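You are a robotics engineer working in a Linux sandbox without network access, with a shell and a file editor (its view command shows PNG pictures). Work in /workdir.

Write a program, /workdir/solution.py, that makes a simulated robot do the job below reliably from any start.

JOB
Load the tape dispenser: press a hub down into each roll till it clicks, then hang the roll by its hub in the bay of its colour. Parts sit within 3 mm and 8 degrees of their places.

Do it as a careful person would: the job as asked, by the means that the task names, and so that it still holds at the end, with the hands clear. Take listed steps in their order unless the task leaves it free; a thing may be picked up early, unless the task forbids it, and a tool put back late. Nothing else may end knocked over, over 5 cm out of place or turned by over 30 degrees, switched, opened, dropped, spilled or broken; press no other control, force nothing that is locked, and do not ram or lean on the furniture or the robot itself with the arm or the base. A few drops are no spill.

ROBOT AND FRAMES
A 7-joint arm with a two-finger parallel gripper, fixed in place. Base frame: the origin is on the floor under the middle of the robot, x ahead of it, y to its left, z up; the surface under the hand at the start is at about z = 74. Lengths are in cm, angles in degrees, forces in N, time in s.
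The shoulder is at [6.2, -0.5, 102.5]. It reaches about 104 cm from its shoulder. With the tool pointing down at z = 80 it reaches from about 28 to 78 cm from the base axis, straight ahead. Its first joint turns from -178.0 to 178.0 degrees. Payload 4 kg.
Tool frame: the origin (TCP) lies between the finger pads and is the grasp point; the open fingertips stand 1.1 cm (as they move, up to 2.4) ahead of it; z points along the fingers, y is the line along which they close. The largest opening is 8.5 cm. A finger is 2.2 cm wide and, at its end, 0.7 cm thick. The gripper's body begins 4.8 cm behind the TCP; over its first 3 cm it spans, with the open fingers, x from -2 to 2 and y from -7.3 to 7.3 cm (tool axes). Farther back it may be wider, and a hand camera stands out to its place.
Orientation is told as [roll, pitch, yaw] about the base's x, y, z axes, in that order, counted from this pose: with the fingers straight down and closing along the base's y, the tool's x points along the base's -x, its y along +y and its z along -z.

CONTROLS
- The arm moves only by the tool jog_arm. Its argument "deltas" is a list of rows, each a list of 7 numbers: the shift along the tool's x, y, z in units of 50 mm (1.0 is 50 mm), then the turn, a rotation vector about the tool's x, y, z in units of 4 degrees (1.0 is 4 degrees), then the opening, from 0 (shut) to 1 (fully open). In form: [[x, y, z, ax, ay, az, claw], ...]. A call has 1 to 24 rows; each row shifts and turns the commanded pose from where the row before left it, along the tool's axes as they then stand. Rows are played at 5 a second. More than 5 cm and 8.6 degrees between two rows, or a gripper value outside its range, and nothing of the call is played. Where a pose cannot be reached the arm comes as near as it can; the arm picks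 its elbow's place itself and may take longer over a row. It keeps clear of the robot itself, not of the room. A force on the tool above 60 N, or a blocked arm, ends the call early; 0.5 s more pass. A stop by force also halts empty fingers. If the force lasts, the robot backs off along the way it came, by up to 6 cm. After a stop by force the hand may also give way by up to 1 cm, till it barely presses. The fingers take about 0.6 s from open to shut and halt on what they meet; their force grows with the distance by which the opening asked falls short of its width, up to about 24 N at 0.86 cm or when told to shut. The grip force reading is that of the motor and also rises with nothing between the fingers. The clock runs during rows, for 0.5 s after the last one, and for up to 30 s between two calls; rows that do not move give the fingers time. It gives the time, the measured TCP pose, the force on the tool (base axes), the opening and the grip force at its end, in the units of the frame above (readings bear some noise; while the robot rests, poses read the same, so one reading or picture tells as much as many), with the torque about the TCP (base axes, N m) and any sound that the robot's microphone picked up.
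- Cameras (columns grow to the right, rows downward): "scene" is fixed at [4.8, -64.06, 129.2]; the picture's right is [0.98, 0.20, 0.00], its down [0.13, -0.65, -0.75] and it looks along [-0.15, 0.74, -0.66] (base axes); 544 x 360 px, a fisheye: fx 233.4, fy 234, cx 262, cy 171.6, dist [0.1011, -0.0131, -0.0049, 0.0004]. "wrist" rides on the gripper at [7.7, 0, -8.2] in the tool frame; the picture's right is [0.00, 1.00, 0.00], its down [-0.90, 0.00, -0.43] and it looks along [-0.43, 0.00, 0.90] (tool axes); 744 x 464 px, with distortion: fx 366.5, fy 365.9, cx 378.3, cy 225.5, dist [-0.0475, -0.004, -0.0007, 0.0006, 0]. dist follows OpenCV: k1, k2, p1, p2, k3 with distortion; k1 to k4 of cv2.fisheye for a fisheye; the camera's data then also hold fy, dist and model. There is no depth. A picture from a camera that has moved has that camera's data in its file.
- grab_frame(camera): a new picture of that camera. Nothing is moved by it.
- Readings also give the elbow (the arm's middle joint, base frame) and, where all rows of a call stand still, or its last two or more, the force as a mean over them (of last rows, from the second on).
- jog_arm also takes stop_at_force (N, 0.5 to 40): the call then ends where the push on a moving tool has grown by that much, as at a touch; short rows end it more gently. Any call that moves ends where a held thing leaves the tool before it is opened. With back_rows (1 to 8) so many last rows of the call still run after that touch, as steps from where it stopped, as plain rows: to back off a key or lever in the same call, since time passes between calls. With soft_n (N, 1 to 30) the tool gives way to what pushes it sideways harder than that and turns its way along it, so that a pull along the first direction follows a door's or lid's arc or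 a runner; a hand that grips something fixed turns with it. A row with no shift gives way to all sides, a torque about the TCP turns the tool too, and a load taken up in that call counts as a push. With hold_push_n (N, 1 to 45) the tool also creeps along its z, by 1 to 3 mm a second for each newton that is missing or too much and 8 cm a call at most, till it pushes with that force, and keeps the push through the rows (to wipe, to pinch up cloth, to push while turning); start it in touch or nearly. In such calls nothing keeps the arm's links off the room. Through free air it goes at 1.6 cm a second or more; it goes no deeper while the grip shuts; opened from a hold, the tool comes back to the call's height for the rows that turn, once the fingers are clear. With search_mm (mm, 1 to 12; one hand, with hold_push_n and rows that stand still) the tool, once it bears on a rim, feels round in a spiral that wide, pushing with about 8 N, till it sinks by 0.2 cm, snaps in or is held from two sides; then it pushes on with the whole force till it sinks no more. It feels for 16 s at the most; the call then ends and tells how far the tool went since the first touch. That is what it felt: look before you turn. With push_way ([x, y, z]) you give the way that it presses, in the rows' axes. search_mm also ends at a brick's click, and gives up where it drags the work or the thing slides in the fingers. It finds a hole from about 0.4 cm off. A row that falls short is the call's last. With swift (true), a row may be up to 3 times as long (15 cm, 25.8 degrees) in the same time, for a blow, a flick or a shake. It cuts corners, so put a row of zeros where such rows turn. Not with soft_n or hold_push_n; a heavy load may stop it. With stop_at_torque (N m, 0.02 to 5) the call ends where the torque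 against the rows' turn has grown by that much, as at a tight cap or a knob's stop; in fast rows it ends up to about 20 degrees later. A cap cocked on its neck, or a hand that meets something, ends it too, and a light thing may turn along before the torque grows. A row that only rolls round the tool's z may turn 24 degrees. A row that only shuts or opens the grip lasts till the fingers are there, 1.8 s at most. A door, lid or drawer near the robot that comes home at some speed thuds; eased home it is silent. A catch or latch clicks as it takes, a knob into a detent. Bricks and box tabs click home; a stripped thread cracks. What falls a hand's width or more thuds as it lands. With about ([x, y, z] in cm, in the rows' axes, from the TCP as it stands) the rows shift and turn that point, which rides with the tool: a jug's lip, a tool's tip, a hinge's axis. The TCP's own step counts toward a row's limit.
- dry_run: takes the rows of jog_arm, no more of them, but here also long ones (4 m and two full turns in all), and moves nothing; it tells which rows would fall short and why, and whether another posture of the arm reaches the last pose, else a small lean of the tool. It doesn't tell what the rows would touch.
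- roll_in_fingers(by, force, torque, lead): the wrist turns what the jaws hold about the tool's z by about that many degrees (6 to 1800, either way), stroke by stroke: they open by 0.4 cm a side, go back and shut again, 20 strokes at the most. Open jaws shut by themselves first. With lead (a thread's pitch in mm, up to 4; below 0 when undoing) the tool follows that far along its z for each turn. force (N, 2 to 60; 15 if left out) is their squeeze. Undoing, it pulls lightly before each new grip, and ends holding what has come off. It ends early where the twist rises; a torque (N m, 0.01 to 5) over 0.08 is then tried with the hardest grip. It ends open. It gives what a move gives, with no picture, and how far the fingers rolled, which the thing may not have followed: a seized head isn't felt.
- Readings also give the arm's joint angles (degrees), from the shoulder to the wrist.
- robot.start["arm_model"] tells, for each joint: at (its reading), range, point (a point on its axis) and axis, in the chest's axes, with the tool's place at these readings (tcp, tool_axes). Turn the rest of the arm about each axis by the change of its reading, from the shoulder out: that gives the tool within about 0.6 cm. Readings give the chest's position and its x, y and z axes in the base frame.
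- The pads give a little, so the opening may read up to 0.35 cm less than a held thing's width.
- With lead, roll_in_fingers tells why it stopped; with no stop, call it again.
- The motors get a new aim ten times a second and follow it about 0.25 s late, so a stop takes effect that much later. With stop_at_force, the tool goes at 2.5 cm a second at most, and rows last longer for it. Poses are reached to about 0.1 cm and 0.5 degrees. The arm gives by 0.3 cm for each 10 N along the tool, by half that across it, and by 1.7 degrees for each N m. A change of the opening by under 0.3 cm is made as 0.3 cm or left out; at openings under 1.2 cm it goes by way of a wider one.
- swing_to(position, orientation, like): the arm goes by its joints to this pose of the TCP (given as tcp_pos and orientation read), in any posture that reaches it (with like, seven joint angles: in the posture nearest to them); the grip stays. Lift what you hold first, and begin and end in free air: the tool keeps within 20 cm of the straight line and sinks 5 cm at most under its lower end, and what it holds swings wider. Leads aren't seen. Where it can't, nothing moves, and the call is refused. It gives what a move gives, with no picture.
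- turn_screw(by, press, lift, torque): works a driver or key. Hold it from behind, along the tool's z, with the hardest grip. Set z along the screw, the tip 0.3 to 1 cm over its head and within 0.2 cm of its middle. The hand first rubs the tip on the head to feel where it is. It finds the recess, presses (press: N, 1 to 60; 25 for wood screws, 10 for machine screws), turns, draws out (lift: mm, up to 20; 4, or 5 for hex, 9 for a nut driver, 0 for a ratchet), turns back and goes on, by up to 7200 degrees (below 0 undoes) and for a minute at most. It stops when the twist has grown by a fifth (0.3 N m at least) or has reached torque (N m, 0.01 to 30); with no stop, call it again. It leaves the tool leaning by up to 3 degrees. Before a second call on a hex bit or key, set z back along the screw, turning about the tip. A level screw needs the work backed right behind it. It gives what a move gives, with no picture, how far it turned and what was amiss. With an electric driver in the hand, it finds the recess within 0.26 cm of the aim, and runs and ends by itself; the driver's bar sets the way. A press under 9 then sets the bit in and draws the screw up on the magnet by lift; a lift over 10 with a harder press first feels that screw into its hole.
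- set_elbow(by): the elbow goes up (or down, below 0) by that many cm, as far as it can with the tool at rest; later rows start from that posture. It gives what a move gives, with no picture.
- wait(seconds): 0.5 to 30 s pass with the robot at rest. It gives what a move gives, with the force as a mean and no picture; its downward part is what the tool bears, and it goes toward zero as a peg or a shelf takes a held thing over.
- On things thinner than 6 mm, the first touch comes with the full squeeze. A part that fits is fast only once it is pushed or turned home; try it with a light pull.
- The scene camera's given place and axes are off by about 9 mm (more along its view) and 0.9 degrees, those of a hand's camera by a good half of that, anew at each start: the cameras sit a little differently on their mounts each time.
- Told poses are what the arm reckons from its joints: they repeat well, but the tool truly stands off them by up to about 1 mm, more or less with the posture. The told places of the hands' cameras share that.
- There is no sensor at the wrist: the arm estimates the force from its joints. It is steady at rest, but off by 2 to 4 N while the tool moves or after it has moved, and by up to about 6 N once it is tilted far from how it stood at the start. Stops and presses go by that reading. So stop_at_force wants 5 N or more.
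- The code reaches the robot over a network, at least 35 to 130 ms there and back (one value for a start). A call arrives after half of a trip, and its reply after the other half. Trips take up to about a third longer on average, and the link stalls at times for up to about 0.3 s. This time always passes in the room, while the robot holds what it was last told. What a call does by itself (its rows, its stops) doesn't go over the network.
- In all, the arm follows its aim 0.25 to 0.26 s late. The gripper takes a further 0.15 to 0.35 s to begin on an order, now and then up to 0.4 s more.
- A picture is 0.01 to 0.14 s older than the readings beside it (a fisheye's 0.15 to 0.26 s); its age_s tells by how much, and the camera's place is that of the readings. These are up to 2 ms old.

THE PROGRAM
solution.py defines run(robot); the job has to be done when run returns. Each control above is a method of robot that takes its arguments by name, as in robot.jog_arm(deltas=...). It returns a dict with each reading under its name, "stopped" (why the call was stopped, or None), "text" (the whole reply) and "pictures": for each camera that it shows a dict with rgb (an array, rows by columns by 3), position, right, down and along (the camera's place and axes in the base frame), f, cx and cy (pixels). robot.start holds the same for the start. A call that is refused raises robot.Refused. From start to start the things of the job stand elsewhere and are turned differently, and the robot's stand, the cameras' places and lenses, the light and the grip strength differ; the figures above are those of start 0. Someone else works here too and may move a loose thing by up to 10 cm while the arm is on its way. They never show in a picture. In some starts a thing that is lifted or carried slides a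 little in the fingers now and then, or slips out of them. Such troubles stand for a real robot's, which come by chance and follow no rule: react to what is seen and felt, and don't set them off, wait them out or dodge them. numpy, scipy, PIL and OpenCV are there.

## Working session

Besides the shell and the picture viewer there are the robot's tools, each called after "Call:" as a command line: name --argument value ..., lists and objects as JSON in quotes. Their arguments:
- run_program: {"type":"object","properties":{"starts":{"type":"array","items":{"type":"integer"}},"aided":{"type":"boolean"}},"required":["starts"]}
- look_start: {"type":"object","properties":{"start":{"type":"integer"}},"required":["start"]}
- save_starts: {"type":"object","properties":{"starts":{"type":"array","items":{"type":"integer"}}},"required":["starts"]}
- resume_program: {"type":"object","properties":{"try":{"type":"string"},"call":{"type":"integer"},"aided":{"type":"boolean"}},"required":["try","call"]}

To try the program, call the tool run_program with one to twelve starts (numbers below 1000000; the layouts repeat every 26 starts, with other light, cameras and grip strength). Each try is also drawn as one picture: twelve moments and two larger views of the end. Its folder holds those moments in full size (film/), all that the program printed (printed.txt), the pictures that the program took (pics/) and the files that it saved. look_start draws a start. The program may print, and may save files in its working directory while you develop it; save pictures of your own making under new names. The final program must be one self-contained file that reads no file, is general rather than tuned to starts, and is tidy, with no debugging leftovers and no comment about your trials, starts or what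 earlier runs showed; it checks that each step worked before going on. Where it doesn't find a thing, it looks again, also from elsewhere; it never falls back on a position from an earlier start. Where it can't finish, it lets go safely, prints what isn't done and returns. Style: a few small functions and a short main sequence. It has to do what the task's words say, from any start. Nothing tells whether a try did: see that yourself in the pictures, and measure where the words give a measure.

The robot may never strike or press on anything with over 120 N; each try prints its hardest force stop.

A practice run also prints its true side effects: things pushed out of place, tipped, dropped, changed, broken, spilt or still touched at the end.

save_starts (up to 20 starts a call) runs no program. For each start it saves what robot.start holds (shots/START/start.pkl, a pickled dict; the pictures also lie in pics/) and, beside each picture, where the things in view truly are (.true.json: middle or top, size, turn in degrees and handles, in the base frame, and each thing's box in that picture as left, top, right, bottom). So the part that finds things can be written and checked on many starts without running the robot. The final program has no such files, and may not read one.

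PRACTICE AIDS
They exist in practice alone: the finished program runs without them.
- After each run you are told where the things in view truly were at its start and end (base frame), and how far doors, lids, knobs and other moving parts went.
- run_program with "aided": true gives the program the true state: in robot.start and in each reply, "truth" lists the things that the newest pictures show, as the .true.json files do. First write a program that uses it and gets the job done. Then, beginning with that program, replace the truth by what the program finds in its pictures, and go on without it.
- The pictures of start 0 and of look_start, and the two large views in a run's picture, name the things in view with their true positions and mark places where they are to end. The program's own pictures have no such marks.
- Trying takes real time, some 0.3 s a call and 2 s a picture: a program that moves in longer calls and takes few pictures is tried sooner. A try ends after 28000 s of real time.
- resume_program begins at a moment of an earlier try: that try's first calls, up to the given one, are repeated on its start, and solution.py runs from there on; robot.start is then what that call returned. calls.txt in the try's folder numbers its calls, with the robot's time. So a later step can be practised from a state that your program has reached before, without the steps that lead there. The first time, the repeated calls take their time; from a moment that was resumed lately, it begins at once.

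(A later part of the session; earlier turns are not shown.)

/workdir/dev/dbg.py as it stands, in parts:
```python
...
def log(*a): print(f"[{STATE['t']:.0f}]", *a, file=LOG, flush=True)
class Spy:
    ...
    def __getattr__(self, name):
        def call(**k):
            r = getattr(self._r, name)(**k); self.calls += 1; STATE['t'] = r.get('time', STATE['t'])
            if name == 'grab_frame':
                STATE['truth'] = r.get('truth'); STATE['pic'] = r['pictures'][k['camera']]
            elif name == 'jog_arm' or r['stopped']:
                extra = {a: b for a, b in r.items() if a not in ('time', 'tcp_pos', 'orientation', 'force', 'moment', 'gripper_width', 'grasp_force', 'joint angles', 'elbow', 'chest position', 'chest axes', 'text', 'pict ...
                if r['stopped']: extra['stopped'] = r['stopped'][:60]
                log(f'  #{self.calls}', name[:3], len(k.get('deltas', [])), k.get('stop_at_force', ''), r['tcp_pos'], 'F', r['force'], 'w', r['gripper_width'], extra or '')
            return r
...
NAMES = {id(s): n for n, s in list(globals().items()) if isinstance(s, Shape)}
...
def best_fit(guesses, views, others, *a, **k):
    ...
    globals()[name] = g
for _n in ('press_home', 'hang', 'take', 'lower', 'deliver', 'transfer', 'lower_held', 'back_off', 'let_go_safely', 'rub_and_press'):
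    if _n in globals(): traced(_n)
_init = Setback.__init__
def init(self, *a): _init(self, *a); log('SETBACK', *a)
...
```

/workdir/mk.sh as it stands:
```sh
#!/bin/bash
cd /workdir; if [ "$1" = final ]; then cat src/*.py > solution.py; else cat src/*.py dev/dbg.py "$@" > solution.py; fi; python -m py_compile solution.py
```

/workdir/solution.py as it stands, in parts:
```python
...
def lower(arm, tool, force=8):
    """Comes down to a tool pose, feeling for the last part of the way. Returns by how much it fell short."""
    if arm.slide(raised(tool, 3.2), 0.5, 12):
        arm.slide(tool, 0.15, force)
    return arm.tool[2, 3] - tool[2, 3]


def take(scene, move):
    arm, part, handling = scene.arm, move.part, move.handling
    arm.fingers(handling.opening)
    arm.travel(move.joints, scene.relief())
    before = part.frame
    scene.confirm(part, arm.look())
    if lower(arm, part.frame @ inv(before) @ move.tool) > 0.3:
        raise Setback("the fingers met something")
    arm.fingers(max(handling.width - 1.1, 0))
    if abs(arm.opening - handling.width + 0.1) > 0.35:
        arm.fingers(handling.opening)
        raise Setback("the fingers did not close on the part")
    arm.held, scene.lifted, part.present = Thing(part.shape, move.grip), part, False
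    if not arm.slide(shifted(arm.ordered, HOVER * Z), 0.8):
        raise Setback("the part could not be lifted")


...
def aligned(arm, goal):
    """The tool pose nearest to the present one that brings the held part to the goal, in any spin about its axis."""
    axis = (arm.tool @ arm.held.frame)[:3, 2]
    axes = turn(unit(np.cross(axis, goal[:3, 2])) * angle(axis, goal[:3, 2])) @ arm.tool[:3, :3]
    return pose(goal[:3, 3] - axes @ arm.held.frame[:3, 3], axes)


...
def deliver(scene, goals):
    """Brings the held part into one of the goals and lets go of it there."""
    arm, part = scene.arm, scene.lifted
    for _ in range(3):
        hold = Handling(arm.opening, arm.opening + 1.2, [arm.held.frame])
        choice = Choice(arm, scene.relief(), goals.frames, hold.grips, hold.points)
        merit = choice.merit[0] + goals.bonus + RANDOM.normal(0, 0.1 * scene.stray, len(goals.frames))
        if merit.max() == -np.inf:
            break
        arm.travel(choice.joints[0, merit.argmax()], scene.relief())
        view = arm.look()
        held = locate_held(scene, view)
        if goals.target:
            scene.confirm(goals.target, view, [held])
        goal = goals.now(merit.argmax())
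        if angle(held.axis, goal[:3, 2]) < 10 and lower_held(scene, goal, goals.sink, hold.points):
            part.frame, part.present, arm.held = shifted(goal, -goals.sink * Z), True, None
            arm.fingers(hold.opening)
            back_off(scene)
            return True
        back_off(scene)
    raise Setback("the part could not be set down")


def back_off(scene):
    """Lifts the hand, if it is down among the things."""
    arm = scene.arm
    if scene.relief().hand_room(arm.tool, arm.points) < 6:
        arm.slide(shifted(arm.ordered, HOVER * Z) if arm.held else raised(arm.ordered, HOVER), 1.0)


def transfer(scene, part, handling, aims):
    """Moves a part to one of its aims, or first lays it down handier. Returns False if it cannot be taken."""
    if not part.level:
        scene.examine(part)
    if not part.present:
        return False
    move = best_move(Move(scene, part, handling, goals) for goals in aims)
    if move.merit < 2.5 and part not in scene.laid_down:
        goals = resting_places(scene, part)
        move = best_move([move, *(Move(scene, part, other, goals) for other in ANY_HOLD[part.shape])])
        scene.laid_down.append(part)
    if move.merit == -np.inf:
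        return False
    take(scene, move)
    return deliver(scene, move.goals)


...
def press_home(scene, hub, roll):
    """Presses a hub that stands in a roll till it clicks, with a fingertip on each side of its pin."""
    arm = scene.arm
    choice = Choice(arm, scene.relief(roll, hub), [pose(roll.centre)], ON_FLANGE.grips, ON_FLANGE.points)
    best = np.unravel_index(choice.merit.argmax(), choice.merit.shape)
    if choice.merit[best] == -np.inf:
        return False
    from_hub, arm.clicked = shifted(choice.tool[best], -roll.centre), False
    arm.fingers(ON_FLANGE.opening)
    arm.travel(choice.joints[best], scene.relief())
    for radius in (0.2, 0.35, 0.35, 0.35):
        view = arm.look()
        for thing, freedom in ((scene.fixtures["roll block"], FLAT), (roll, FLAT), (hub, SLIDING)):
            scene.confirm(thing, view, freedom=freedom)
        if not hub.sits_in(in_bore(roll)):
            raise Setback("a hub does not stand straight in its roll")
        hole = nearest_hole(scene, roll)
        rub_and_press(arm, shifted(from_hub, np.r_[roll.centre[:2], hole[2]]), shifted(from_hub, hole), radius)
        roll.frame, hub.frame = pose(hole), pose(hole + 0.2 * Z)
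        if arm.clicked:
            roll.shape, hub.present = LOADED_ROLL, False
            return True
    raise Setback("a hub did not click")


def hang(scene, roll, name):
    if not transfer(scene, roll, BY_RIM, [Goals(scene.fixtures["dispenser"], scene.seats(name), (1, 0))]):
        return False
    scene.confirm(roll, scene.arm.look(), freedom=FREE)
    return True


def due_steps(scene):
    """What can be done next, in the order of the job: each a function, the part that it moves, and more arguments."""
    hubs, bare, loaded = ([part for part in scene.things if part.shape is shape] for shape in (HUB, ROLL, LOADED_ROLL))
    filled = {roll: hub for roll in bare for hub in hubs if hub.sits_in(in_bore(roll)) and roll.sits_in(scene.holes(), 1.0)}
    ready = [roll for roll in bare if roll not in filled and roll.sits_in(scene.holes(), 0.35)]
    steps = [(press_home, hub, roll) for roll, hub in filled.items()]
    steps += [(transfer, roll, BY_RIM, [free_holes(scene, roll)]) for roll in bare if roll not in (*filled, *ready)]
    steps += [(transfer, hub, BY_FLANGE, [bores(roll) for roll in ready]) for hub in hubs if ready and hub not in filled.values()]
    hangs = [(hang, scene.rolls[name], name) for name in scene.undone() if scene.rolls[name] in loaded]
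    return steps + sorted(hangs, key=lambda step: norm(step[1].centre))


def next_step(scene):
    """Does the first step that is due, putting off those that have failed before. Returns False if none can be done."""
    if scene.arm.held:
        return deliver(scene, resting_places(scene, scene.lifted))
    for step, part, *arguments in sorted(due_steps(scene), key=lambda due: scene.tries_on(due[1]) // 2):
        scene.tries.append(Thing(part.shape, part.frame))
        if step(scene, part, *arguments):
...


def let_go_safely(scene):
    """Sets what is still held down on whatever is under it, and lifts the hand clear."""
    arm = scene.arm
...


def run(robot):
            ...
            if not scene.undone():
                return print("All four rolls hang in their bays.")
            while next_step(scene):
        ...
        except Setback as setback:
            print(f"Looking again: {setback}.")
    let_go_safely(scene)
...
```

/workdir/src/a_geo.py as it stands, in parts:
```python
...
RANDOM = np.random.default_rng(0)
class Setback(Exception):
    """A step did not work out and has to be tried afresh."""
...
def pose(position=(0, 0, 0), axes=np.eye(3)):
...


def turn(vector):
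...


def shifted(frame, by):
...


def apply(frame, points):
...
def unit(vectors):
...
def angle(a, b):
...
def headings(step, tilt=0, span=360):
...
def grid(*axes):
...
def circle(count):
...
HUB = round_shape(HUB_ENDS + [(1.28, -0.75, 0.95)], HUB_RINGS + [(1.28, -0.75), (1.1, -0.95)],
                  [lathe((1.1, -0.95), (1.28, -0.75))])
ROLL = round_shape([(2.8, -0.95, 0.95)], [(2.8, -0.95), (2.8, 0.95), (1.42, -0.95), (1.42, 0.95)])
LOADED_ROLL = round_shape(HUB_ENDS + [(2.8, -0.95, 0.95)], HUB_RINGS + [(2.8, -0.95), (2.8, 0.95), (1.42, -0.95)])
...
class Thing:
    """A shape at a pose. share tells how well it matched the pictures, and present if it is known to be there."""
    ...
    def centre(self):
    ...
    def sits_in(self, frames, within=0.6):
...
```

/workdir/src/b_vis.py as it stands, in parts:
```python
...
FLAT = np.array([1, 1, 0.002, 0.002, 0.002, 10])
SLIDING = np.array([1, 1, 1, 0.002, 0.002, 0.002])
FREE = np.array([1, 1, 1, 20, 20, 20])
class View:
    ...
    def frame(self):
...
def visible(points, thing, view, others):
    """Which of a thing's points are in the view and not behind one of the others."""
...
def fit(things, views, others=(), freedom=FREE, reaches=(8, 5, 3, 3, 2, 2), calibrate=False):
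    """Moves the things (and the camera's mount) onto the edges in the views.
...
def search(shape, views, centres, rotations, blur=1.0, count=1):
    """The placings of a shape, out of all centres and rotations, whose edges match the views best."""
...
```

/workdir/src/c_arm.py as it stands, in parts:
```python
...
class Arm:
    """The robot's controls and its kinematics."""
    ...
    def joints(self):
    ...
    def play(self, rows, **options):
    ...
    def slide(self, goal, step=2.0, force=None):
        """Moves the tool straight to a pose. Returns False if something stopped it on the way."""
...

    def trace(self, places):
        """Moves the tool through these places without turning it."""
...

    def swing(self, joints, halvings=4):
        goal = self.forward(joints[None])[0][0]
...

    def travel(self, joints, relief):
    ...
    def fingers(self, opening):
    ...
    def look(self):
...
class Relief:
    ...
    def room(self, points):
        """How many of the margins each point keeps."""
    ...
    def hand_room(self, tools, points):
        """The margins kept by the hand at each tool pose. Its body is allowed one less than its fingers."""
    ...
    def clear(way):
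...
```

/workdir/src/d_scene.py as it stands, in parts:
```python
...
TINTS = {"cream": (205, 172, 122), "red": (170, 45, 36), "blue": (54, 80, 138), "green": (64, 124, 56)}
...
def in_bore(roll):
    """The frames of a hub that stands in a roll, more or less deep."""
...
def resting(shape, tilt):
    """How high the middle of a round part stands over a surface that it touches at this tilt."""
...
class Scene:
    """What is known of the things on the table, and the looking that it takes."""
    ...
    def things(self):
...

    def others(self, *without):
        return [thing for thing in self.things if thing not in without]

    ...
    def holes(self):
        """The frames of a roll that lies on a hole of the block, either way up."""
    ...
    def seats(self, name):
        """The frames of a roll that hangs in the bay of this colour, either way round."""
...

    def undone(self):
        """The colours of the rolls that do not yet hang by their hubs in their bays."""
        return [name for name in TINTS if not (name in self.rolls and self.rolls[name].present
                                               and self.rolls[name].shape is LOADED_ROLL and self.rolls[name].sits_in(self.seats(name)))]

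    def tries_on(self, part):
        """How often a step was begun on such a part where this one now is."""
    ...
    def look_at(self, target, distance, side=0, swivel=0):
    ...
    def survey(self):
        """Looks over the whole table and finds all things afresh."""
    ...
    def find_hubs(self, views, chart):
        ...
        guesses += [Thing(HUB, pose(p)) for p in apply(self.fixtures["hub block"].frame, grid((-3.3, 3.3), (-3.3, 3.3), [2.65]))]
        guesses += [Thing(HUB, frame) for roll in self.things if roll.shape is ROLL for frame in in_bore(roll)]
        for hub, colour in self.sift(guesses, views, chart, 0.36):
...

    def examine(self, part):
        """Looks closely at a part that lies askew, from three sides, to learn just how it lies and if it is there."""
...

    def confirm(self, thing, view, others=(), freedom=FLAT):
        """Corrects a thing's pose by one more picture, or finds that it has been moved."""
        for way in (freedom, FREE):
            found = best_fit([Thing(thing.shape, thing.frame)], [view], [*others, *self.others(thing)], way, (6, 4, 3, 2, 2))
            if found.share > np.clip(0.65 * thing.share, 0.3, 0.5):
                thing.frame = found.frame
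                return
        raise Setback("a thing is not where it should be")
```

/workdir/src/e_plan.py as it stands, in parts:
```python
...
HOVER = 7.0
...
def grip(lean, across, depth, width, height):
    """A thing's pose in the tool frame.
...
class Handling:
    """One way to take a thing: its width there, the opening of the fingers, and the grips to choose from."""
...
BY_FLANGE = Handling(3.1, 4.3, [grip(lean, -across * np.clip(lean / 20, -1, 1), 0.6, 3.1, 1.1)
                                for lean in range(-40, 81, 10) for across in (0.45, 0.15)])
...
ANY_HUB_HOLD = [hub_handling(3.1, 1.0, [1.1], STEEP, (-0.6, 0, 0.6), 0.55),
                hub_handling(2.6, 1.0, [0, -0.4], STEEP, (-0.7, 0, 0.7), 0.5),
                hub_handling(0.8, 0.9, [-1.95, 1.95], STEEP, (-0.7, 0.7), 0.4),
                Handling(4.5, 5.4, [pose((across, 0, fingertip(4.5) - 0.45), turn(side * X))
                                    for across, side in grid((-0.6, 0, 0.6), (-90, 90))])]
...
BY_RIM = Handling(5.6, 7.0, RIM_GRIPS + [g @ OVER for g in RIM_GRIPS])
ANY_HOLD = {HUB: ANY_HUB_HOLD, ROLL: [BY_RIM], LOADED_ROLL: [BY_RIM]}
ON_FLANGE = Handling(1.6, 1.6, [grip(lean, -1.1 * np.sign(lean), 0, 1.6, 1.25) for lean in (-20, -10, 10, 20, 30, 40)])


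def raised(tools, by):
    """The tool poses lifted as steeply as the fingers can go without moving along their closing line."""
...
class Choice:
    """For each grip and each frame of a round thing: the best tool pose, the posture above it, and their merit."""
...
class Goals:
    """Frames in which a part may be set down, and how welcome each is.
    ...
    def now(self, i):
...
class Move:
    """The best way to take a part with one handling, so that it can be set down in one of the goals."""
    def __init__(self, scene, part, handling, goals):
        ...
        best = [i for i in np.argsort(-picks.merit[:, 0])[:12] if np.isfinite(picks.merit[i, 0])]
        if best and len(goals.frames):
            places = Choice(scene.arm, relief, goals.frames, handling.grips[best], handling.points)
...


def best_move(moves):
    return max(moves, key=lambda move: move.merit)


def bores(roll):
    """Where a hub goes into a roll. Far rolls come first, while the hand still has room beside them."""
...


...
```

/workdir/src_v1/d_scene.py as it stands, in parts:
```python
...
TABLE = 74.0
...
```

```bash
cd /workdir; rm -rf src_v2; cp -r src src_v2; python - <<'E'
import re
p='src/e_plan.py'; s=open(p).read()
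s=s.replace('''ANY_HOLD = {HUB: ANY_HUB_HOLD, ROLL: [BY_RIM], LOADED_ROLL: [BY_RIM]}
ON_FLANGE = Handling(1.6, 1.6, [grip(lean, -1.1 * np.sign(lean), 0, 1.6, 1.25) for lean in (-20, -10, 10, 20, 30, 40)])
''','''BY_PIN = Handling(0.8, 1.8, [grip(lean, -0.65 * np.sign(lean), 0, 0.8, 1.25 + 0.45 * abs(np.sin(np.radians(lean))))
                             for lean in (-20, -10, 10, 20, 30, 40)])
USUAL_HOLD = {HUB: BY_FLANGE, ROLL: BY_RIM, LOADED_ROLL: BY_RIM}
ANY_HOLD = {HUB: ANY_HUB_HOLD, ROLL: [BY_RIM], LOADED_ROLL: [BY_RIM]}
HANDY_GRIPS = {HUB: BY_FLANGE.grips[-5:-4], ROLL: BY_RIM.grips[3::9], LOADED_ROLL: BY_RIM.grips[5::9]}
RESTING_TILTS = {HUB: (81,), ROLL: (0, 180), LOADED_ROLL: (28, 152)}
''')
i=s.index('def bores(roll)')
s=s[:i]+'''def aims(scene, part):
    """Where a part has to go next. Far rolls get their hubs first, while the hand still has room beside them."""
    if part.shape is HUB:
        return [Goals(roll, [pose(roll.centre + 1.5 * Z)], norm(roll.centre[:2]) / 15 - 5, sink=1.3) for roll in scene.ready()]
    if part.shape is LOADED_ROLL:
        return [Goals(scene.fixtures["dispenser"], scene.seats(name), (1, 0)) for name in TINTS if scene.rolls[name] is part]
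    relief = scene.relief(part)
    frames = [shifted(hole, 0.1 * Z) for hole in scene.holes() if relief.room(hole[:3, 3] + 2 * circle(8)).min() > 1]
    return [Goals(scene.fixtures["roll block"], frames, -2.0, sink=0.1)] if frames else []


def resting_places(scene, part):
    """Where a part can be laid down on the mat, best so that it is handy for taking it up again."""
    relief, shape = scene.relief(part), part.shape
    spots = apply(scene.fixtures["mat"].frame, grid(np.arange(-22, 0, 3), np.arange(-24, 25, 3), [0.6]))
    spots = spots[np.argsort(norm(spots[:, :2] - (58, 0), axis=1) - 100 * relief.room(spots + 4.2 * Z))[:24:2]]
    frames = [pose(spot + resting(shape, tilt), axes) for spot in spots for tilt in RESTING_TILTS[shape] for axes in headings(45, tilt)]
    handy = Choice(scene.arm, relief, frames, HANDY_GRIPS[shape], USUAL_HOLD[shape].points).merit.max(0).clip(min=-2)
    askew = [pose(spots[0] + resting(shape, tilt), axes) for tilt in (20, 50, 139) for axes in headings(60, tilt)]
    return Goals(None, frames + askew, np.r_[handy - 3.5, np.full(len(askew), -12)], sink=0.3)
'''
s=s.replace("        if best and len(goals.frames):","        if best:")
s=s.replace('''def best_move(moves):
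    return max(moves, key=lambda move: move.merit)


''','')
open(p,'w').write(s)

p='src/d_scene.py'; s=open(p).read()
s=s.replace('''    def undone(self):''','''    def filled(self):
        """The rolls on the block in which a hub stands, each with that hub."""
        return {roll: hub for roll in self.parts(ROLL) for hub in self.parts(HUB)
                if hub.sits_in(in_bore(roll)) and roll.sits_in(self.holes(), 1.0)}

    def ready(self):
        """The empty rolls that lie on a hole of the block."""
        return [roll for roll in self.parts(ROLL) if roll not in self.filled() and roll.sits_in(self.holes(), 0.4)]

    def undone(self):''')
s=s.replace('''        return [name for name in TINTS if not (name in self.rolls and self.rolls[name].present
                                               and self.rolls[name].shape is LOADED_ROLL and self.rolls[name].sits_in(self.seats(name)))]
''','''        loaded = self.parts(LOADED_ROLL)
        return [name for name in TINTS if self.rolls.get(name) not in loaded or not self.rolls[name].sits_in(self.seats(name))]
''')
s=s.replace('''    def others(self, *without):''','''    def parts(self, shape):
        return [thing for thing in self.things if thing.shape is shape]

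    def others(self, *without):''')
s=s.replace("for roll in self.things if roll.shape is ROLL for frame in in_bore(roll)]","for roll in self.parts(ROLL) for frame in in_bore(roll)]")
s=s.replace('''    def confirm(self, thing, view, others=(), freedom=FLAT):
        """Corrects a thing's pose by one more picture, or finds that it has been moved."""
        for way in (freedom, FREE):
            found = best_fit([Thing(thing.shape, thing.frame)], [view], [*others, *self.others(thing)], way, (6, 4, 3, 2, 2))
            if found.share > np.clip(0.65 * thing.share, 0.3, 0.5):
                thing.frame = found.frame
                return
''','''    def confirm(self, thing, view, others=(), freedom=FLAT, slack=0):
        """Corrects a thing's pose by one more picture, if it is off by more than the slack, or finds that it has gone."""
        for way in (freedom, FREE):
            found = best_fit([Thing(thing.shape, thing.frame)], [view], [*others, *self.others(thing)], way, (6, 4, 3, 2, 2))
            if found.share > np.clip(0.65 * thing.share, 0.3, 0.5):
                thing.frame = found.frame if norm(found.centre - thing.centre) > slack else thing.frame
                return
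''')
open(p,'w').write(s)

p='src/c_arm.py'; s=open(p).read()
i=s.index('    def trace(self'); j=s.index('    def swing(self')
s=s[:i]+'''    def press(self, force):
        """Feels round for a hole under what the fingers grip, and pushes it down. Returns whether it clicked."""
        self.clicked = False
        self.play([np.zeros(6)] * 4, hold_push_n=force, search_mm=4, push_way=(-self.tool[2, :3]).tolist())
        self.ordered = self.tool
        self.fingers(self.opening + 1)
        return self.clicked

'''+s[j:]
open(p,'w').write(s)
E
cat > src/f_job.py <<'E'


# ---------------------------------------------------------------- taking and setting down

def lower(arm, tool, force=8):
    """Comes down to a tool pose, feeling for the last part of the way. Returns by how much it fell short."""
    if arm.slide(raised(tool, 3.2), 0.5, 12):
        arm.slide(tool, 0.15, force)
    return arm.tool[2, 3] - tool[2, 3]


def back_off(scene):
    """Lifts the hand, if it is down among the things."""
    arm = scene.arm
    if scene.relief().hand_room(arm.tool, arm.points) < 6:
        arm.slide(shifted(arm.ordered, HOVER * Z) if arm.held else raised(arm.ordered, HOVER), 1.0)


def grasp(arm, handling):
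    arm.fingers(max(handling.width - 1.1, 0))
    if abs(arm.opening - handling.width + 0.1) > 0.35:
        arm.fingers(handling.opening)
        raise Setback("the fingers did not close on the part")


def take(scene, move):
    arm, part = scene.arm, move.part
    arm.fingers(move.handling.opening)
    arm.travel(move.joints, scene.relief())
    before = part.frame
    scene.confirm(part, arm.look())
    if lower(arm, part.frame @ inv(before) @ move.tool) > 0.3:
        raise Setback("the fingers met something")
    grasp(arm, move.handling)
    arm.held, scene.lifted, part.present = Thing(part.shape, move.grip), part, False
    if not arm.slide(shifted(arm.ordered, HOVER * Z), 0.8):
        raise Setback("the part could not be lifted")


def locate_held(scene, view):
    """Measures how the held part sits in the fingers, unless it is hidden, and returns it as it stands in the room."""
    arm, tool = scene.arm, scene.arm.tool
    held, others = Thing(arm.held.shape, tool @ arm.held.frame), [view.fingers, *scene.things]
    edges = held.edges(view.eye)[0]
    if visible(edges, held, view, others).sum() < 0.75 * visible(edges, held, view, others[:1]).sum():
        return held
    slides = np.arange(-1.2, 1.3, 0.1)
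    centres = held.centre + grid(slides, [0], slides) @ tool[:3, :3].T
    guesses = [Thing(held.shape, held.frame), *search(held.shape, [view], centres, [held.frame[:3, :3]], blur=2)]
    found = best_fit(guesses, [view], others, SLIDING, (6, 4, 3, 2))
    fit([found], [view], others, SLIDING + (0, 0, 0, 0.5, 0.5, 0.5), (3, 3, 2, 2))
    if found.share < 0.55:
        rotations = [turn(by * tool[:3, 1]) @ held.frame[:3, :3] for by in range(-90, 91, 6)]
        guesses = search(held.shape, [view], 2 * centres - held.centre, rotations, blur=2, count=6) or guesses
        turned = best_fit(guesses, [view], others, FREE)
        found = turned if turned.share > found.share + 0.2 else found
    if found.share < 0.35 or abs((found.centre - held.centre) @ tool[:3, 1]) > 0.5:
        return held
    arm.held.frame = inv(tool) @ found.frame
    return found


def aligned(arm, goal):
    """The tool pose nearest to the present one that brings the held part to the goal, in any spin about its axis."""
    axis = (arm.tool @ arm.held.frame)[:3, 2]
    axes = turn(unit(np.cross(axis, goal[:3, 2])) * angle(axis, goal[:3, 2])) @ arm.tool[:3, :3]
    return pose(goal[:3, 3] - axes @ arm.held.frame[:3, 3], axes)


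def lower_held(scene, goal, sink, points):
    """Lowers the held part into the goal, a little aside along its axis if it catches. Returns by how much it missed."""
    arm, relief, short = scene.arm, scene.relief(), 2.7
    arm.slide(shifted(aligned(arm, goal), 3 * Z), 0.5, 12)
    locate_held(scene, arm.look())
    tools = np.array([shifted(aligned(arm, goal), -deeper * Z) for deeper in np.arange(0, sink + 0.05, 0.1)])
    tool = tools[(relief.hand_room(tools[1:], points) >= 2).sum()]
    for aside in (0, 0.18, -0.18):
        end = shifted(tool, aside * goal[:3, 2] * (1, 1, 0))
        arm.slide(shifted(end, (short + 0.3) * Z))
        arm.slide(end, 0.15, 8)
        short = arm.tool[2, 3] - end[2, 3]
        if short < 0.35 or sink:
            break
    return short


def deliver(scene, goals):
    """Brings the held part into one of the goals and lets go of it there. Returns whether it could."""
    arm, part = scene.arm, scene.lifted
    for _ in range(3):
        hold = Handling(arm.opening, arm.opening + 1.2, [arm.held.frame])
        choice = Choice(arm, scene.relief(), goals.frames, hold.grips, hold.points)
        merit = choice.merit[0] + goals.bonus + RANDOM.normal(0, 0.1 * scene.stray, len(goals.frames))
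        if merit.max() == -np.inf:
            break
        arm.travel(choice.joints[0, merit.argmax()], scene.relief())
        view = arm.look()
        held = locate_held(scene, view)
        if goals.target:
            scene.confirm(goals.target, view, [held], slack=0.25)
        goal = goals.now(merit.argmax())
        if angle(held.axis, goal[:3, 2]) < 10 and seat(scene, goal, goals, hold.points):
            part.frame, part.present, arm.held = shifted(goal, -goals.sink * Z), True, None
            arm.fingers(hold.opening)
            back_off(scene)
            return True
        back_off(scene)
    return False


def seat(scene, goal, goals, points):
    """Lowers the held part, and tells whether it got far enough down without giving way in the fingers."""
    short = lower_held(scene, goal, goals.sink, points)
    if not goals.target:
        return short < 1.5
    meant = scene.arm.tool @ scene.arm.held.frame
    return short < 0.35 and (not goals.sink or locate_held(scene, scene.arm.look()).sits_in([meant], 0.5))


def set_down(scene, first):
    """Delivers the held part to the first of these goals that works, or else lays it on the mat."""
    if not any(deliver(scene, goals) for goals in first) and not deliver(scene, resting_places(scene, scene.lifted)):
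        raise Setback("the part could not be set down")


def transfer(scene, part):
    """Moves a part to one of its aims, or first lays it down handier. Returns False if it cannot be taken."""
    if not part.level:
        scene.examine(part)
    moves = [Move(scene, part, USUAL_HOLD[part.shape], goals) for goals in aims(scene, part) if part.present]
    if part.present and all(move.merit < 2.5 for move in moves) and part not in scene.laid_down:
        goals = resting_places(scene, part)
        moves += [Move(scene, part, handling, goals) for handling in ANY_HOLD[part.shape]]
        scene.laid_down.append(part)
    if all(move.merit == -np.inf for move in moves):
        return False
    move = max(moves, key=lambda move: move.merit)
    take(scene, move)
    set_down(scene, [move.goals])
    return True


# ---------------------------------------------------------------- the job

def press_home(scene, hub, roll):
    """Takes a hub that stands in a roll by its pin, brings it over the block's hole and presses it till it clicks."""
    arm = scene.arm
    choice = Choice(arm, scene.relief(roll, hub), [pose(roll.centre)], BY_PIN.grips, BY_PIN.points)
    best = np.unravel_index(choice.merit.argmax(), choice.merit.shape)
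    if choice.merit[best] == -np.inf:
        return False
    from_roll = shifted(choice.tool[best], -roll.centre)
    hole = min((frame[:3, 3] for frame in scene.holes()), key=lambda hole: norm(hole - roll.centre))
    for force in (30, 38):
        arm.fingers(BY_PIN.opening)
        arm.travel(choice.joints[best], scene.relief())
        view = arm.look()
        scene.confirm(roll, view)
        scene.confirm(hub, view, freedom=SLIDING)
        if not hub.sits_in(in_bore(roll)):
            raise Setback("a hub does not stand straight in its roll")
        lower(arm, shifted(from_roll, roll.centre + 0.3 * Z), 6)
        grasp(arm, BY_PIN)
        arm.slide(shifted(arm.ordered, (hole - roll.centre) * (1, 1, 0)), 0.1)
        roll.frame, hub.frame = pose(hole), pose(hole + 0.2 * Z)
        if arm.press(force):
            roll.shape, hub.present = LOADED_ROLL, False
        back_off(scene)
        if not hub.present:
            return True
    raise Setback("a hub did not click")


def hang(scene, roll):
    """Hangs a roll in its bay, and looks how it has come to rest."""
    if not transfer(scene, roll):
        return False
    scene.confirm(roll, scene.look_at(roll.centre, 22), freedom=FREE)
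    return True


def due_steps(scene):
    """What can be done next, in the order of the job: each a function, the part that it moves, and more arguments."""
    filled, ready = scene.filled(), scene.ready()
    unhung = [scene.rolls[name] for name in scene.undone() if scene.rolls[name] in scene.parts(LOADED_ROLL)]
    return ([(press_home, hub, roll) for roll, hub in filled.items()]
            + [(transfer, roll) for roll in scene.parts(ROLL) if roll not in (*filled, *ready)]
            + [(transfer, hub) for hub in scene.parts(HUB) if ready and hub not in filled.values()]
            + [(hang, roll) for roll in sorted(unhung, key=lambda roll: norm(roll.centre))])


def next_step(scene):
    """Does the first step that is due, putting off those that have failed before. Returns False if none can be done."""
    if scene.arm.held:
        set_down(scene, aims(scene, scene.lifted))
    for step, part, *arguments in sorted(due_steps(scene), key=lambda due: scene.tries_on(due[1]) // 2):
        if scene.tries_on(part) < 8:
            scene.tries.append(Thing(part.shape, part.frame))
            if step(scene, part, *arguments):
                return True
    return False


def let_go_safely(scene):
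    """Sets what is still held down on whatever is under it, and lifts the hand clear."""
    arm = scene.arm
    if arm.held:
        arm.held = None
        arm.slide(shifted(arm.ordered, (TABLE + 3 - arm.ordered[2, 3]) * Z), 0.3, 8)
        arm.fingers(min(arm.opening + 1.2, 8.5))
    back_off(scene)


def run(robot):
    scene = Scene(Arm(robot))
    for attempt in range(16):
        scene.stray = min(attempt, 4)
        try:
            back_off(scene)
            scene.survey()
            if not scene.undone():
                return print("All four rolls hang in their bays.")
            while next_step(scene):
                pass
        except (Setback, robot.Refused) as setback:
            print(f"Looking again: {setback}.")
    let_go_safely(scene)
    print("Not seen to hang in its bay at the end:", ", ".join(scene.undone()) or "the last roll")
E
python - <<'E'
p='/workdir/dev/dbg.py'; s=open(p).read()
s=s.replace("'let_go_safely', 'rub_and_press')","'let_go_safely', 'seat', 'set_down')")
s=s.replace("_init = Setback","""_locate = locate_held
def locate_held(scene, view):
    arm = scene.arm; held = Thing(arm.held.shape, arm.tool @ arm.held.frame); e = held.edges(view.eye)[0]
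    a, b = visible(e, held, view, [view.fingers, *scene.things]).sum(), visible(e, held, view, [view.fingers]).sum()
    r = _locate(scene, view)
    near = [np.array(u['centre']) for u in (view.truth or []) if 'centre' in u]
    log('held', NAMES[id(held.shape)], f'view {view.n} seen {a}/{b}/{len(e)} share {r.share:.2f} shift', (r.centre - held.centre) @ arm.tool[:3, :3], f'{angle(r.axis, held.axis):.1f}', ('err', min((r.centre - p for p in near), key=norm)) if near else '')
    return r
_init = Setback""")
s=s.replace("if r['stopped']: extra['stopped'] = r['stopped'][:60]","if r['stopped']: extra['stopped'] = r['stopped'][:90]")
open(p,'w').write(s)
E
./mk.sh; python - <<'E'
exec(open('/workdir/dev/t.py').read())
g=lambda g:int(round(np.degrees(np.arctan2(g[0,2],-g[2,2]))))
print({k.radius:[g(x) for x in v] for k,v in HANDY_GRIPS.items()})
E
```

```text
{np.float64(2.2852789764052877): [60], np.float64(2.9567718883945036): [50, -130]}
```

```bash
cd /workdir; python - <<'E'
p='src/f_job.py'; s=open(p).read()
s=s.replace('''    if not any(deliver(scene, goals) for goals in first) and not deliver(scene, resting_places(scene, scene.lifted)):
        raise Setback("the part could not be set down")
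''','''    if not any(deliver(scene, goals) for goals in first):
        deliver(scene, resting_places(scene, scene.lifted))
        raise Setback("a part could not be put in its place")
''')
s=s.replace('''def hang(scene, roll):
    """Hangs a roll in its bay, and looks how it has come to rest."""
    if not transfer(scene, roll):
        return False
    scene.confirm(roll, scene.look_at(roll.centre, 22), freedom=FREE)
    return True
''','''def hang(scene, roll, name):
    """Hangs a roll in its bay, and looks how it has come to rest."""
    if not transfer(scene, roll):
        return False
    if name not in scene.undone():
        scene.confirm(roll, scene.look_at(roll.centre, 22), freedom=FREE)
        if name in scene.undone():
            raise Setback("a roll does not hang straight")
    return True
''')
s=s.replace('''    unhung = [scene.rolls[name] for name in scene.undone() if scene.rolls[name] in scene.parts(LOADED_ROLL)]
''','''    hangs = [(hang, scene.rolls[name], name) for name in scene.undone() if scene.rolls[name] in scene.parts(LOADED_ROLL)]
''')
s=s.replace("            + [(hang, roll) for roll in sorted(unhung, key=lambda roll: norm(roll.centre))])","            + sorted(hangs, key=lambda step: norm(step[1].centre)))")
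s=s.replace('''        if scene.tries_on(part) < 8:
            scene.tries.append(Thing(part.shape, part.frame))
            if step(scene, part, *arguments):
                return True
''','''        scene.tries.append(Thing(part.shape, part.frame))
        if step(scene, part, *arguments):
            return True
''')
open(p,'w').write(s)
E
./mk.sh
```

```text
(no output)
```

Call:
run_program --starts '[130,131,133,135,137,138,139,140]' --aided true

```text
start 130: the program ran to its end; ended at 326 s after 111 calls; force stops 0; side effects: dispenser hub is still touched; picture: runs/016_start130/film.png
truly, at the start (base frame, cm): tape dispenser middle [69.0, 8.4, 77.1], turned -170.0 degrees; cream tape roll middle [71.4, 40.4, 77.1], turned -86.0 degrees; red tape roll middle [62.2, 39.9, 77.1], turned -86.0 degrees; blue tape roll middle [72.0, 31.2, 77.1], turned -86.0 degrees; green tape roll middle [62.8, 30.7, 77.1], turned -86.0 degrees; tape hub middle [63.3, -1.7, 76.3], turned 116.0 degrees; tape hub middle [59.4, -14.5, 75.9], turned -50.0 degrees; tape hub middle [78.8, 0.6, 75.9], turned -82.0 degrees; tape hub middle [78.1, -10.6, 75.9], turned -123.0 degrees
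truly, at the end (base frame, cm): tape dispenser middle [69.0, 8.4, 77.1], turned -170.0 degrees; cream tape roll middle [71.6, 40.5, 77.1], turned -44.0 degrees; blue tape roll middle [71.9, 31.1, 77.1], turned -88.0 degrees; tape hub middle [63.3, -1.7, 76.3], turned 111.0 degrees; tape hub middle [78.8, 0.6, 75.9], turned -82.0 degrees; tape hub middle [55.5, -2.8, 76.0], turned -151.0 degrees; hub block middle [69.9, -8.9, 75.3], turned -86.0 degrees; green craft board middle [76.5, 13.6, 74.3], turned -86.0 degrees; roll block middle [67.4, 35.5, 75.4], turned -87.0 degrees; dispenser leaflet middle [94.0, 14.7, 87.9], turned -86.0 degrees
Looking again: a hub did not click.
EXC TypeError("type numpy.bool doesn't define __round__ method")

start 131: the program ran to its end; ended at 574 s after 186 calls; force stops 0; side effects: dispenser roll blue is still touched; picture: runs/016_start131/film.png
truly, at the start (base frame, cm): tape dispenser middle [68.3, 0.6, 77.1], turned -172.0 degrees; cream tape roll middle [72.2, 33.3, 77.1], turned -91.0 degrees; red tape roll middle [63.0, 33.5, 77.1], turned -91.0 degrees; blue tape roll middle [72.0, 24.1, 77.1], turned -91.0 degrees; green tape roll middle [62.8, 24.3, 77.1], turned -91.0 degrees; tape hub middle [57.3, -14.4, 75.9], turned -55.0 degrees; tape hub middle [59.8, -31.1, 75.3], turned -126.0 degrees; tape hub middle [70.1, -12.5, 77.2], turned -91.0 degrees; tape hub middle [76.2, -29.2, 75.3], turned -47.0 degrees; roll block middle [67.5, 28.8, 75.4], turned -91.0 degrees
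truly, at the end (base frame, cm): tape dispenser middle [68.3, 0.7, 77.1], turned -172.0 degrees; cream tape roll middle [72.0, 32.4, 77.1], turned -59.0 degrees; blue tape roll middle [53.3, 15.6, 75.6], turned 57.0 degrees; tape hub middle [59.8, -31.1, 75.3], turned -126.0 degrees; tape hub middle [76.2, -29.2, 75.3], turned -47.0 degrees; roll block middle [67.2, 28.3, 75.4], turned -94.0 degrees; green craft board middle [75.1, 6.2, 74.3], turned -91.0 degrees; hub block middle [66.7, -15.7, 75.3], turned -91.0 degrees; dispenser leaflet middle [92.7, 5.8, 87.9], turned -91.0 degrees; plate rack middle [73.7, 19.0, 39.8], turned -90.0 degrees; body plate middle [64.2, -9.9, 44.3], turned -90.0 degrees
Looking again: a hub did not click.
Looking again: a hub did not click.
Looking again: a hub did not click.
EXC TypeError("type numpy.bool doesn't define __round__ method")

start 133: the program ran to its end; ended at 172 s after 51 calls; force stops 0; side effects: dispenser hub is still touched; picture: runs/016_start133/film.png
truly, at the start (base frame, cm): tape dispenser middle [63.4, 7.6, 77.1], turned -90.0 degrees; cream tape roll middle [65.0, 34.7, 77.1], turned -90.0 degrees; red tape roll middle [55.8, 34.8, 77.1], turned -90.0 degrees; blue tape roll middle [64.9, 25.5, 77.1], turned -90.0 degrees; green tape roll middle [55.7, 25.6, 77.1], turned -90.0 degrees; tape hub middle [47.8, -9.9, 75.9], turned -177.0 degrees; tape hub middle [51.1, -18.9, 75.9], turned 155.0 degrees; tape hub middle [58.8, -6.7, 76.2], turned 140.0 degrees; tape hub middle [62.4, -26.5, 75.3], turned 149.0 degrees; roll block middle [60.3, 30.1, 75.4], turned -90.0 degrees
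truly, at the end (base frame, cm): tape dispenser middle [63.4, 7.6, 77.1], turned -90.0 degrees; red tape roll middle [55.8, 34.8, 77.1], turned -90.0 degrees; green tape roll middle [55.7, 25.6, 77.1], turned -90.0 degrees; tape hub middle [47.8, -9.9, 75.9], turned -177.0 degrees; tape hub middle [52.3, -1.4, 76.0], turned -137.0 degrees; tape hub middle [58.8, -6.7, 76.2], turned 140.0 degrees; tape hub middle [62.4, -26.5, 75.3], turned 149.0 degrees; hub block middle [60.1, -14.4, 75.3], turned -90.0 degrees; green craft board middle [68.2, 7.6, 74.3], turned -90.0 degrees; dispenser leaflet middle [85.8, 7.5, 87.9], turned -90.0 degrees; roll block middle [60.3, 30.1, 75.4], turned -90.0 degrees
EXC TypeError("type numpy.bool doesn't define __round__ method")

start 135: the program ran to its end; ended at 158 s after 46 calls; force stops 0; side effects: dispenser hub is still touched; picture: runs/016_start135/film.png
truly, at the start (base frame, cm): tape dispenser middle [66.7, 16.0, 77.1], turned 44.0 degrees; cream tape roll middle [72.3, 41.9, 77.1], turned -96.0 degrees; red tape roll middle [63.1, 42.8, 77.1], turned -96.0 degrees; blue tape roll middle [71.3, 32.7, 77.1], turned -96.0 degrees; green tape roll middle [62.2, 33.7, 77.1], turned -96.0 degrees; tape hub middle [59.7, -2.8, 77.2], turned -96.0 degrees; tape hub middle [55.8, -22.5, 75.4], turned -165.0 degrees; tape hub middle [72.0, -1.0, 75.9], turned 18.0 degrees; tape hub middle [70.5, -15.8, 75.9], turned -134.0 degrees; hub block middle [62.6, -6.5, 75.3], turned -96.0 degrees; green craft board middle [72.8, 14.6, 74.3], turned -96.0 degrees
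truly, at the end (base frame, cm): tape dispenser middle [66.7, 16.0, 77.1], turned 44.0 degrees; cream tape roll middle [72.3, 41.9, 77.1], turned -96.0 degrees; red tape roll middle [63.1, 42.8, 77.1], turned -96.0 degrees; blue tape roll middle [71.3, 32.7, 77.1], turned -96.0 degrees; green tape roll middle [62.2, 33.7, 77.1], turned -96.0 degrees; tape hub middle [59.7, -2.8, 77.2], turned -96.0 degrees; tape hub middle [55.8, -22.5, 75.4], turned -165.0 degrees; tape hub middle [49.1, -1.2, 76.0], turned -132.0 degrees; hub block middle [62.6, -6.5, 75.3], turned -96.0 degrees; green craft board middle [72.8, 14.6, 74.3], turned -96.0 degrees; grooved bar middle [59.2, -3.0, 40.0], turned -90.0 degrees; dispenser leaflet middle [90.3, 12.8, 87.9], turned -96.0 degrees; roll block middle [67.2, 37.8, 75.4], turned -96.0 degrees
EXC TypeError("type numpy.bool doesn't define __round__ method")

start 137: the program ran to its end; ended at 151 s after 48 calls; force stops 0; side effects: dispenser hub is still touched; picture: runs/016_start137/film.png
truly, at the start (base frame, cm): tape dispenser middle [60.8, 8.7, 77.1], turned -172.0 degrees; cream tape roll middle [64.6, 35.5, 77.1], turned -92.0 degrees; red tape roll middle [55.4, 35.9, 77.1], turned -92.0 degrees; blue tape roll middle [64.2, 26.4, 77.1], turned -92.0 degrees; green tape roll middle [55.0, 26.7, 77.1], turned -92.0 degrees; tape hub middle [49.0, -9.7, 75.9], turned 166.0 degrees; tape hub middle [46.5, -28.6, 75.3], turned -171.0 degrees; tape hub middle [65.8, -12.1, 76.0], turned 43.0 degrees; tape hub middle [65.4, -18.3, 76.3], turned 0.0 degrees; roll block middle [59.8, 31.1, 75.4], turned -92.0 degrees; green craft board middle [66.9, 8.3, 74.3], turned -92.0 degrees
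truly, at the end (base frame, cm): tape dispenser middle [60.8, 8.7, 77.1], turned -172.0 degrees; cream tape roll middle [64.6, 35.5, 77.1], turned -92.0 degrees; red tape roll middle [55.4, 35.9, 77.1], turned -92.0 degrees; blue tape roll middle [64.2, 26.4, 77.1], turned -92.0 degrees; green tape roll middle [55.0, 26.7, 77.1], turned -92.0 degrees; tape hub middle [49.0, -9.7, 75.9], turned 166.0 degrees; tape hub middle [46.5, -28.6, 75.3], turned -171.0 degrees; tape hub middle [48.6, 21.1, 75.9], turned -129.0 degrees; tape hub middle [65.4, -18.3, 76.3], turned 0.0 degrees; roll block middle [59.8, 31.1, 75.4], turned -92.0 degrees; green craft board middle [66.9, 8.3, 74.3], turned -92.0 degrees; hub block middle [58.1, -13.3, 75.3], turned -92.0 degrees; dispenser leaflet middle [84.5, 7.6, 87.9], turned -92.0 degrees
EXC TypeError("type numpy.bool doesn't define __round__ method")

start 138: the program ran to its end; ended at 563 s after 199 calls; force stops 0; side effects: dispenser hub is still touched; picture: runs/016_start138/film.png
truly, at the start (base frame, cm): tape dispenser middle [63.8, 10.0, 77.1], turned -94.0 degrees; cream tape roll middle [67.1, 37.0, 77.1], turned -94.0 degrees; red tape roll middle [58.0, 37.6, 77.1], turned -94.0 degrees; blue tape roll middle [66.5, 27.8, 77.1], turned -94.0 degrees; green tape roll middle [57.3, 28.4, 77.1], turned -94.0 degrees; tape hub middle [46.5, -5.4, 75.9], turned -6.0 degrees; tape hub middle [46.4, -11.0, 75.9], turned -53.0 degrees; tape hub middle [62.6, -8.6, 77.2], turned -94.0 degrees; tape hub middle [62.1, -15.2, 77.2], turned -94.0 degrees; hub block middle [59.1, -11.7, 75.3], turned -94.0 degrees; green craft board middle [68.6, 9.7, 74.3], turned -94.0 degrees; dispenser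 leaflet middle [86.1, 8.4, 87.9], turned -94.0 degrees
truly, at the end (base frame, cm): tape dispenser middle [63.8, 10.0, 77.1], turned -94.0 degrees; cream tape roll middle [67.9, 36.6, 77.1], turned -70.0 degrees; red tape roll middle [58.7, 38.2, 77.1], turned -93.0 degrees; blue tape roll middle [66.2, 27.7, 77.1], turned -70.0 degrees; green tape roll middle [57.5, 29.1, 77.1], turned -101.0 degrees; tape hub middle [57.2, 29.0, 79.0], turned 171.0 degrees; tape hub middle [58.7, 38.2, 77.1], turned -140.0 degrees; tape hub middle [66.2, 27.7, 77.3], turned -96.0 degrees; tape hub middle [67.9, 36.6, 77.1], turned 171.0 degrees; roll block middle [62.5, 32.9, 75.4], turned -99.0 degrees; green craft board middle [68.6, 9.7, 74.3], turned -94.0 degrees; yellow t-shirt middle [65.3, 63.0, 77.5], its own corners (two of the hem, then the upper outer ends) [[57.2, 63.5, 74.2], [64.8, 65.3, 74.1], [66.9, 53.2, 74.1], [59.2, 70.3, 74.3]], the middle of its top edge [74.5, 57.7, 74.2], 17% lying open; dispenser leaflet middle [86.1, 8.4, 87.9], turned -94.0 degrees; hub block middle [59.1, -11.7, 75.3], turned -94.0 degrees
Looking again: a hub did not click.
EXC TypeError("type numpy.bool doesn't define __round__ method")

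start 139: the program ran to its end; ended at 288 s after 97 calls; force stops 0; side effects: dispenser hub is still touched; picture: runs/016_start139/film.png
truly, at the start (base frame, cm): tape dispenser middle [62.9, 4.8, 77.1], turned 32.0 degrees; cream tape roll middle [66.5, 33.3, 77.1], turned -83.0 degrees; red tape roll middle [57.3, 32.2, 77.1], turned -83.0 degrees; blue tape roll middle [67.6, 24.2, 77.1], turned -83.0 degrees; green tape roll middle [58.5, 23.0, 77.1], turned -83.0 degrees; tape hub middle [52.5, -12.2, 75.9], turned 170.0 degrees; tape hub middle [55.2, -23.8, 75.9], turned 145.0 degrees; tape hub middle [69.3, -7.7, 75.9], turned 113.0 degrees; tape hub middle [68.6, -27.4, 75.3], turned -128.0 degrees; hub block middle [67.9, -16.0, 75.3], turned -83.0 degrees; sticky pad middle [61.9, -53.7, 76.2], turned -90.0 degrees
truly, at the end (base frame, cm): tape dispenser middle [62.9, 4.8, 77.1], turned 32.0 degrees; cream tape roll middle [66.7, 33.0, 77.1], turned -54.0 degrees; red tape roll middle [57.4, 31.9, 77.1], turned -82.0 degrees; blue tape roll middle [67.5, 24.0, 77.1], turned -84.0 degrees; green tape roll middle [58.6, 23.0, 77.1], turned -83.0 degrees; tape hub middle [66.7, 33.0, 77.1], turned -139.0 degrees; tape hub middle [55.2, -23.7, 76.0], turned 145.0 degrees; tape hub middle [48.6, 28.1, 76.0], turned 146.0 degrees; tape hub middle [68.6, -27.4, 75.3], turned -128.0 degrees; roll block middle [62.5, 28.0, 75.4], turned -83.0 degrees; green craft board middle [73.1, 6.8, 74.3], turned -83.0 degrees; yellow t-shirt middle [70.3, 63.0, 77.5], its own corners (two of the hem, then the upper outer ends) [[62.2, 63.5, 74.2], [69.8, 65.3, 74.1], [71.9, 53.2, 74.1], [64.2, 70.3, 74.3]], the middle of its top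 edge [79.4, 57.8, 74.2], 17% lying open; dispenser leaflet middle [90.6, 8.9, 87.9], turned -83.0 degrees
EXC TypeError("type numpy.bool doesn't define __round__ method")

start 140: the program ran to its end; ended at 512 s after 174 calls; force stops 0; side effects: dispenser roll blue is still touched; picture: runs/016_start140/film.png
truly, at the start (base frame, cm): tape dispenser middle [64.0, 11.9, 77.1], turned 22.0 degrees; cream tape roll middle [71.6, 42.9, 77.1], turned -94.0 degrees; red tape roll middle [62.4, 43.6, 77.1], turned -94.0 degrees; blue tape roll middle [70.9, 33.8, 77.1], turned -94.0 degrees; green tape roll middle [61.8, 34.4, 77.1], turned -94.0 degrees; tape hub middle [53.2, -3.5, 75.9], turned -175.0 degrees; tape hub middle [61.0, -13.9, 75.9], turned -65.0 degrees; tape hub middle [67.2, -2.7, 77.2], turned -94.0 degrees; tape hub middle [70.2, -15.9, 75.7], turned -62.0 degrees
truly, at the end (base frame, cm): tape dispenser middle [64.0, 12.0, 77.1], turned 22.0 degrees; red tape roll middle [62.2, 43.4, 77.1], turned -34.0 degrees; blue tape roll middle [60.9, 25.5, 75.6], turned 40.0 degrees; green tape roll middle [62.5, 34.3, 77.1], turned -92.0 degrees; tape hub middle [67.2, -2.7, 77.2], turned -94.0 degrees; tape hub middle [70.2, -15.9, 75.7], turned -62.0 degrees; roll block middle [66.7, 38.5, 75.4], turned -93.0 degrees; green craft board middle [73.1, 15.7, 74.3], turned -94.0 degrees; dispenser leaflet middle [90.7, 14.5, 87.9], turned -94.0 degrees; hub block middle [63.7, -5.7, 75.3], turned -94.0 degrees; yellow t-shirt middle [70.3, 68.0, 77.5], its own corners (two of the hem, then the upper outer ends) [[62.2, 68.5, 74.2], [69.8, 70.3, 74.1], [71.9, 58.2, 74.1], [64.2, 75.3, 74.3]], the middle of its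 top edge [79.4, 62.8, 74.2], 17% lying open
Looking again: a hub did not click.
Looking again: a thing is not where it should be.
EXC TypeError("type numpy.bool doesn't define __round__ method")
```

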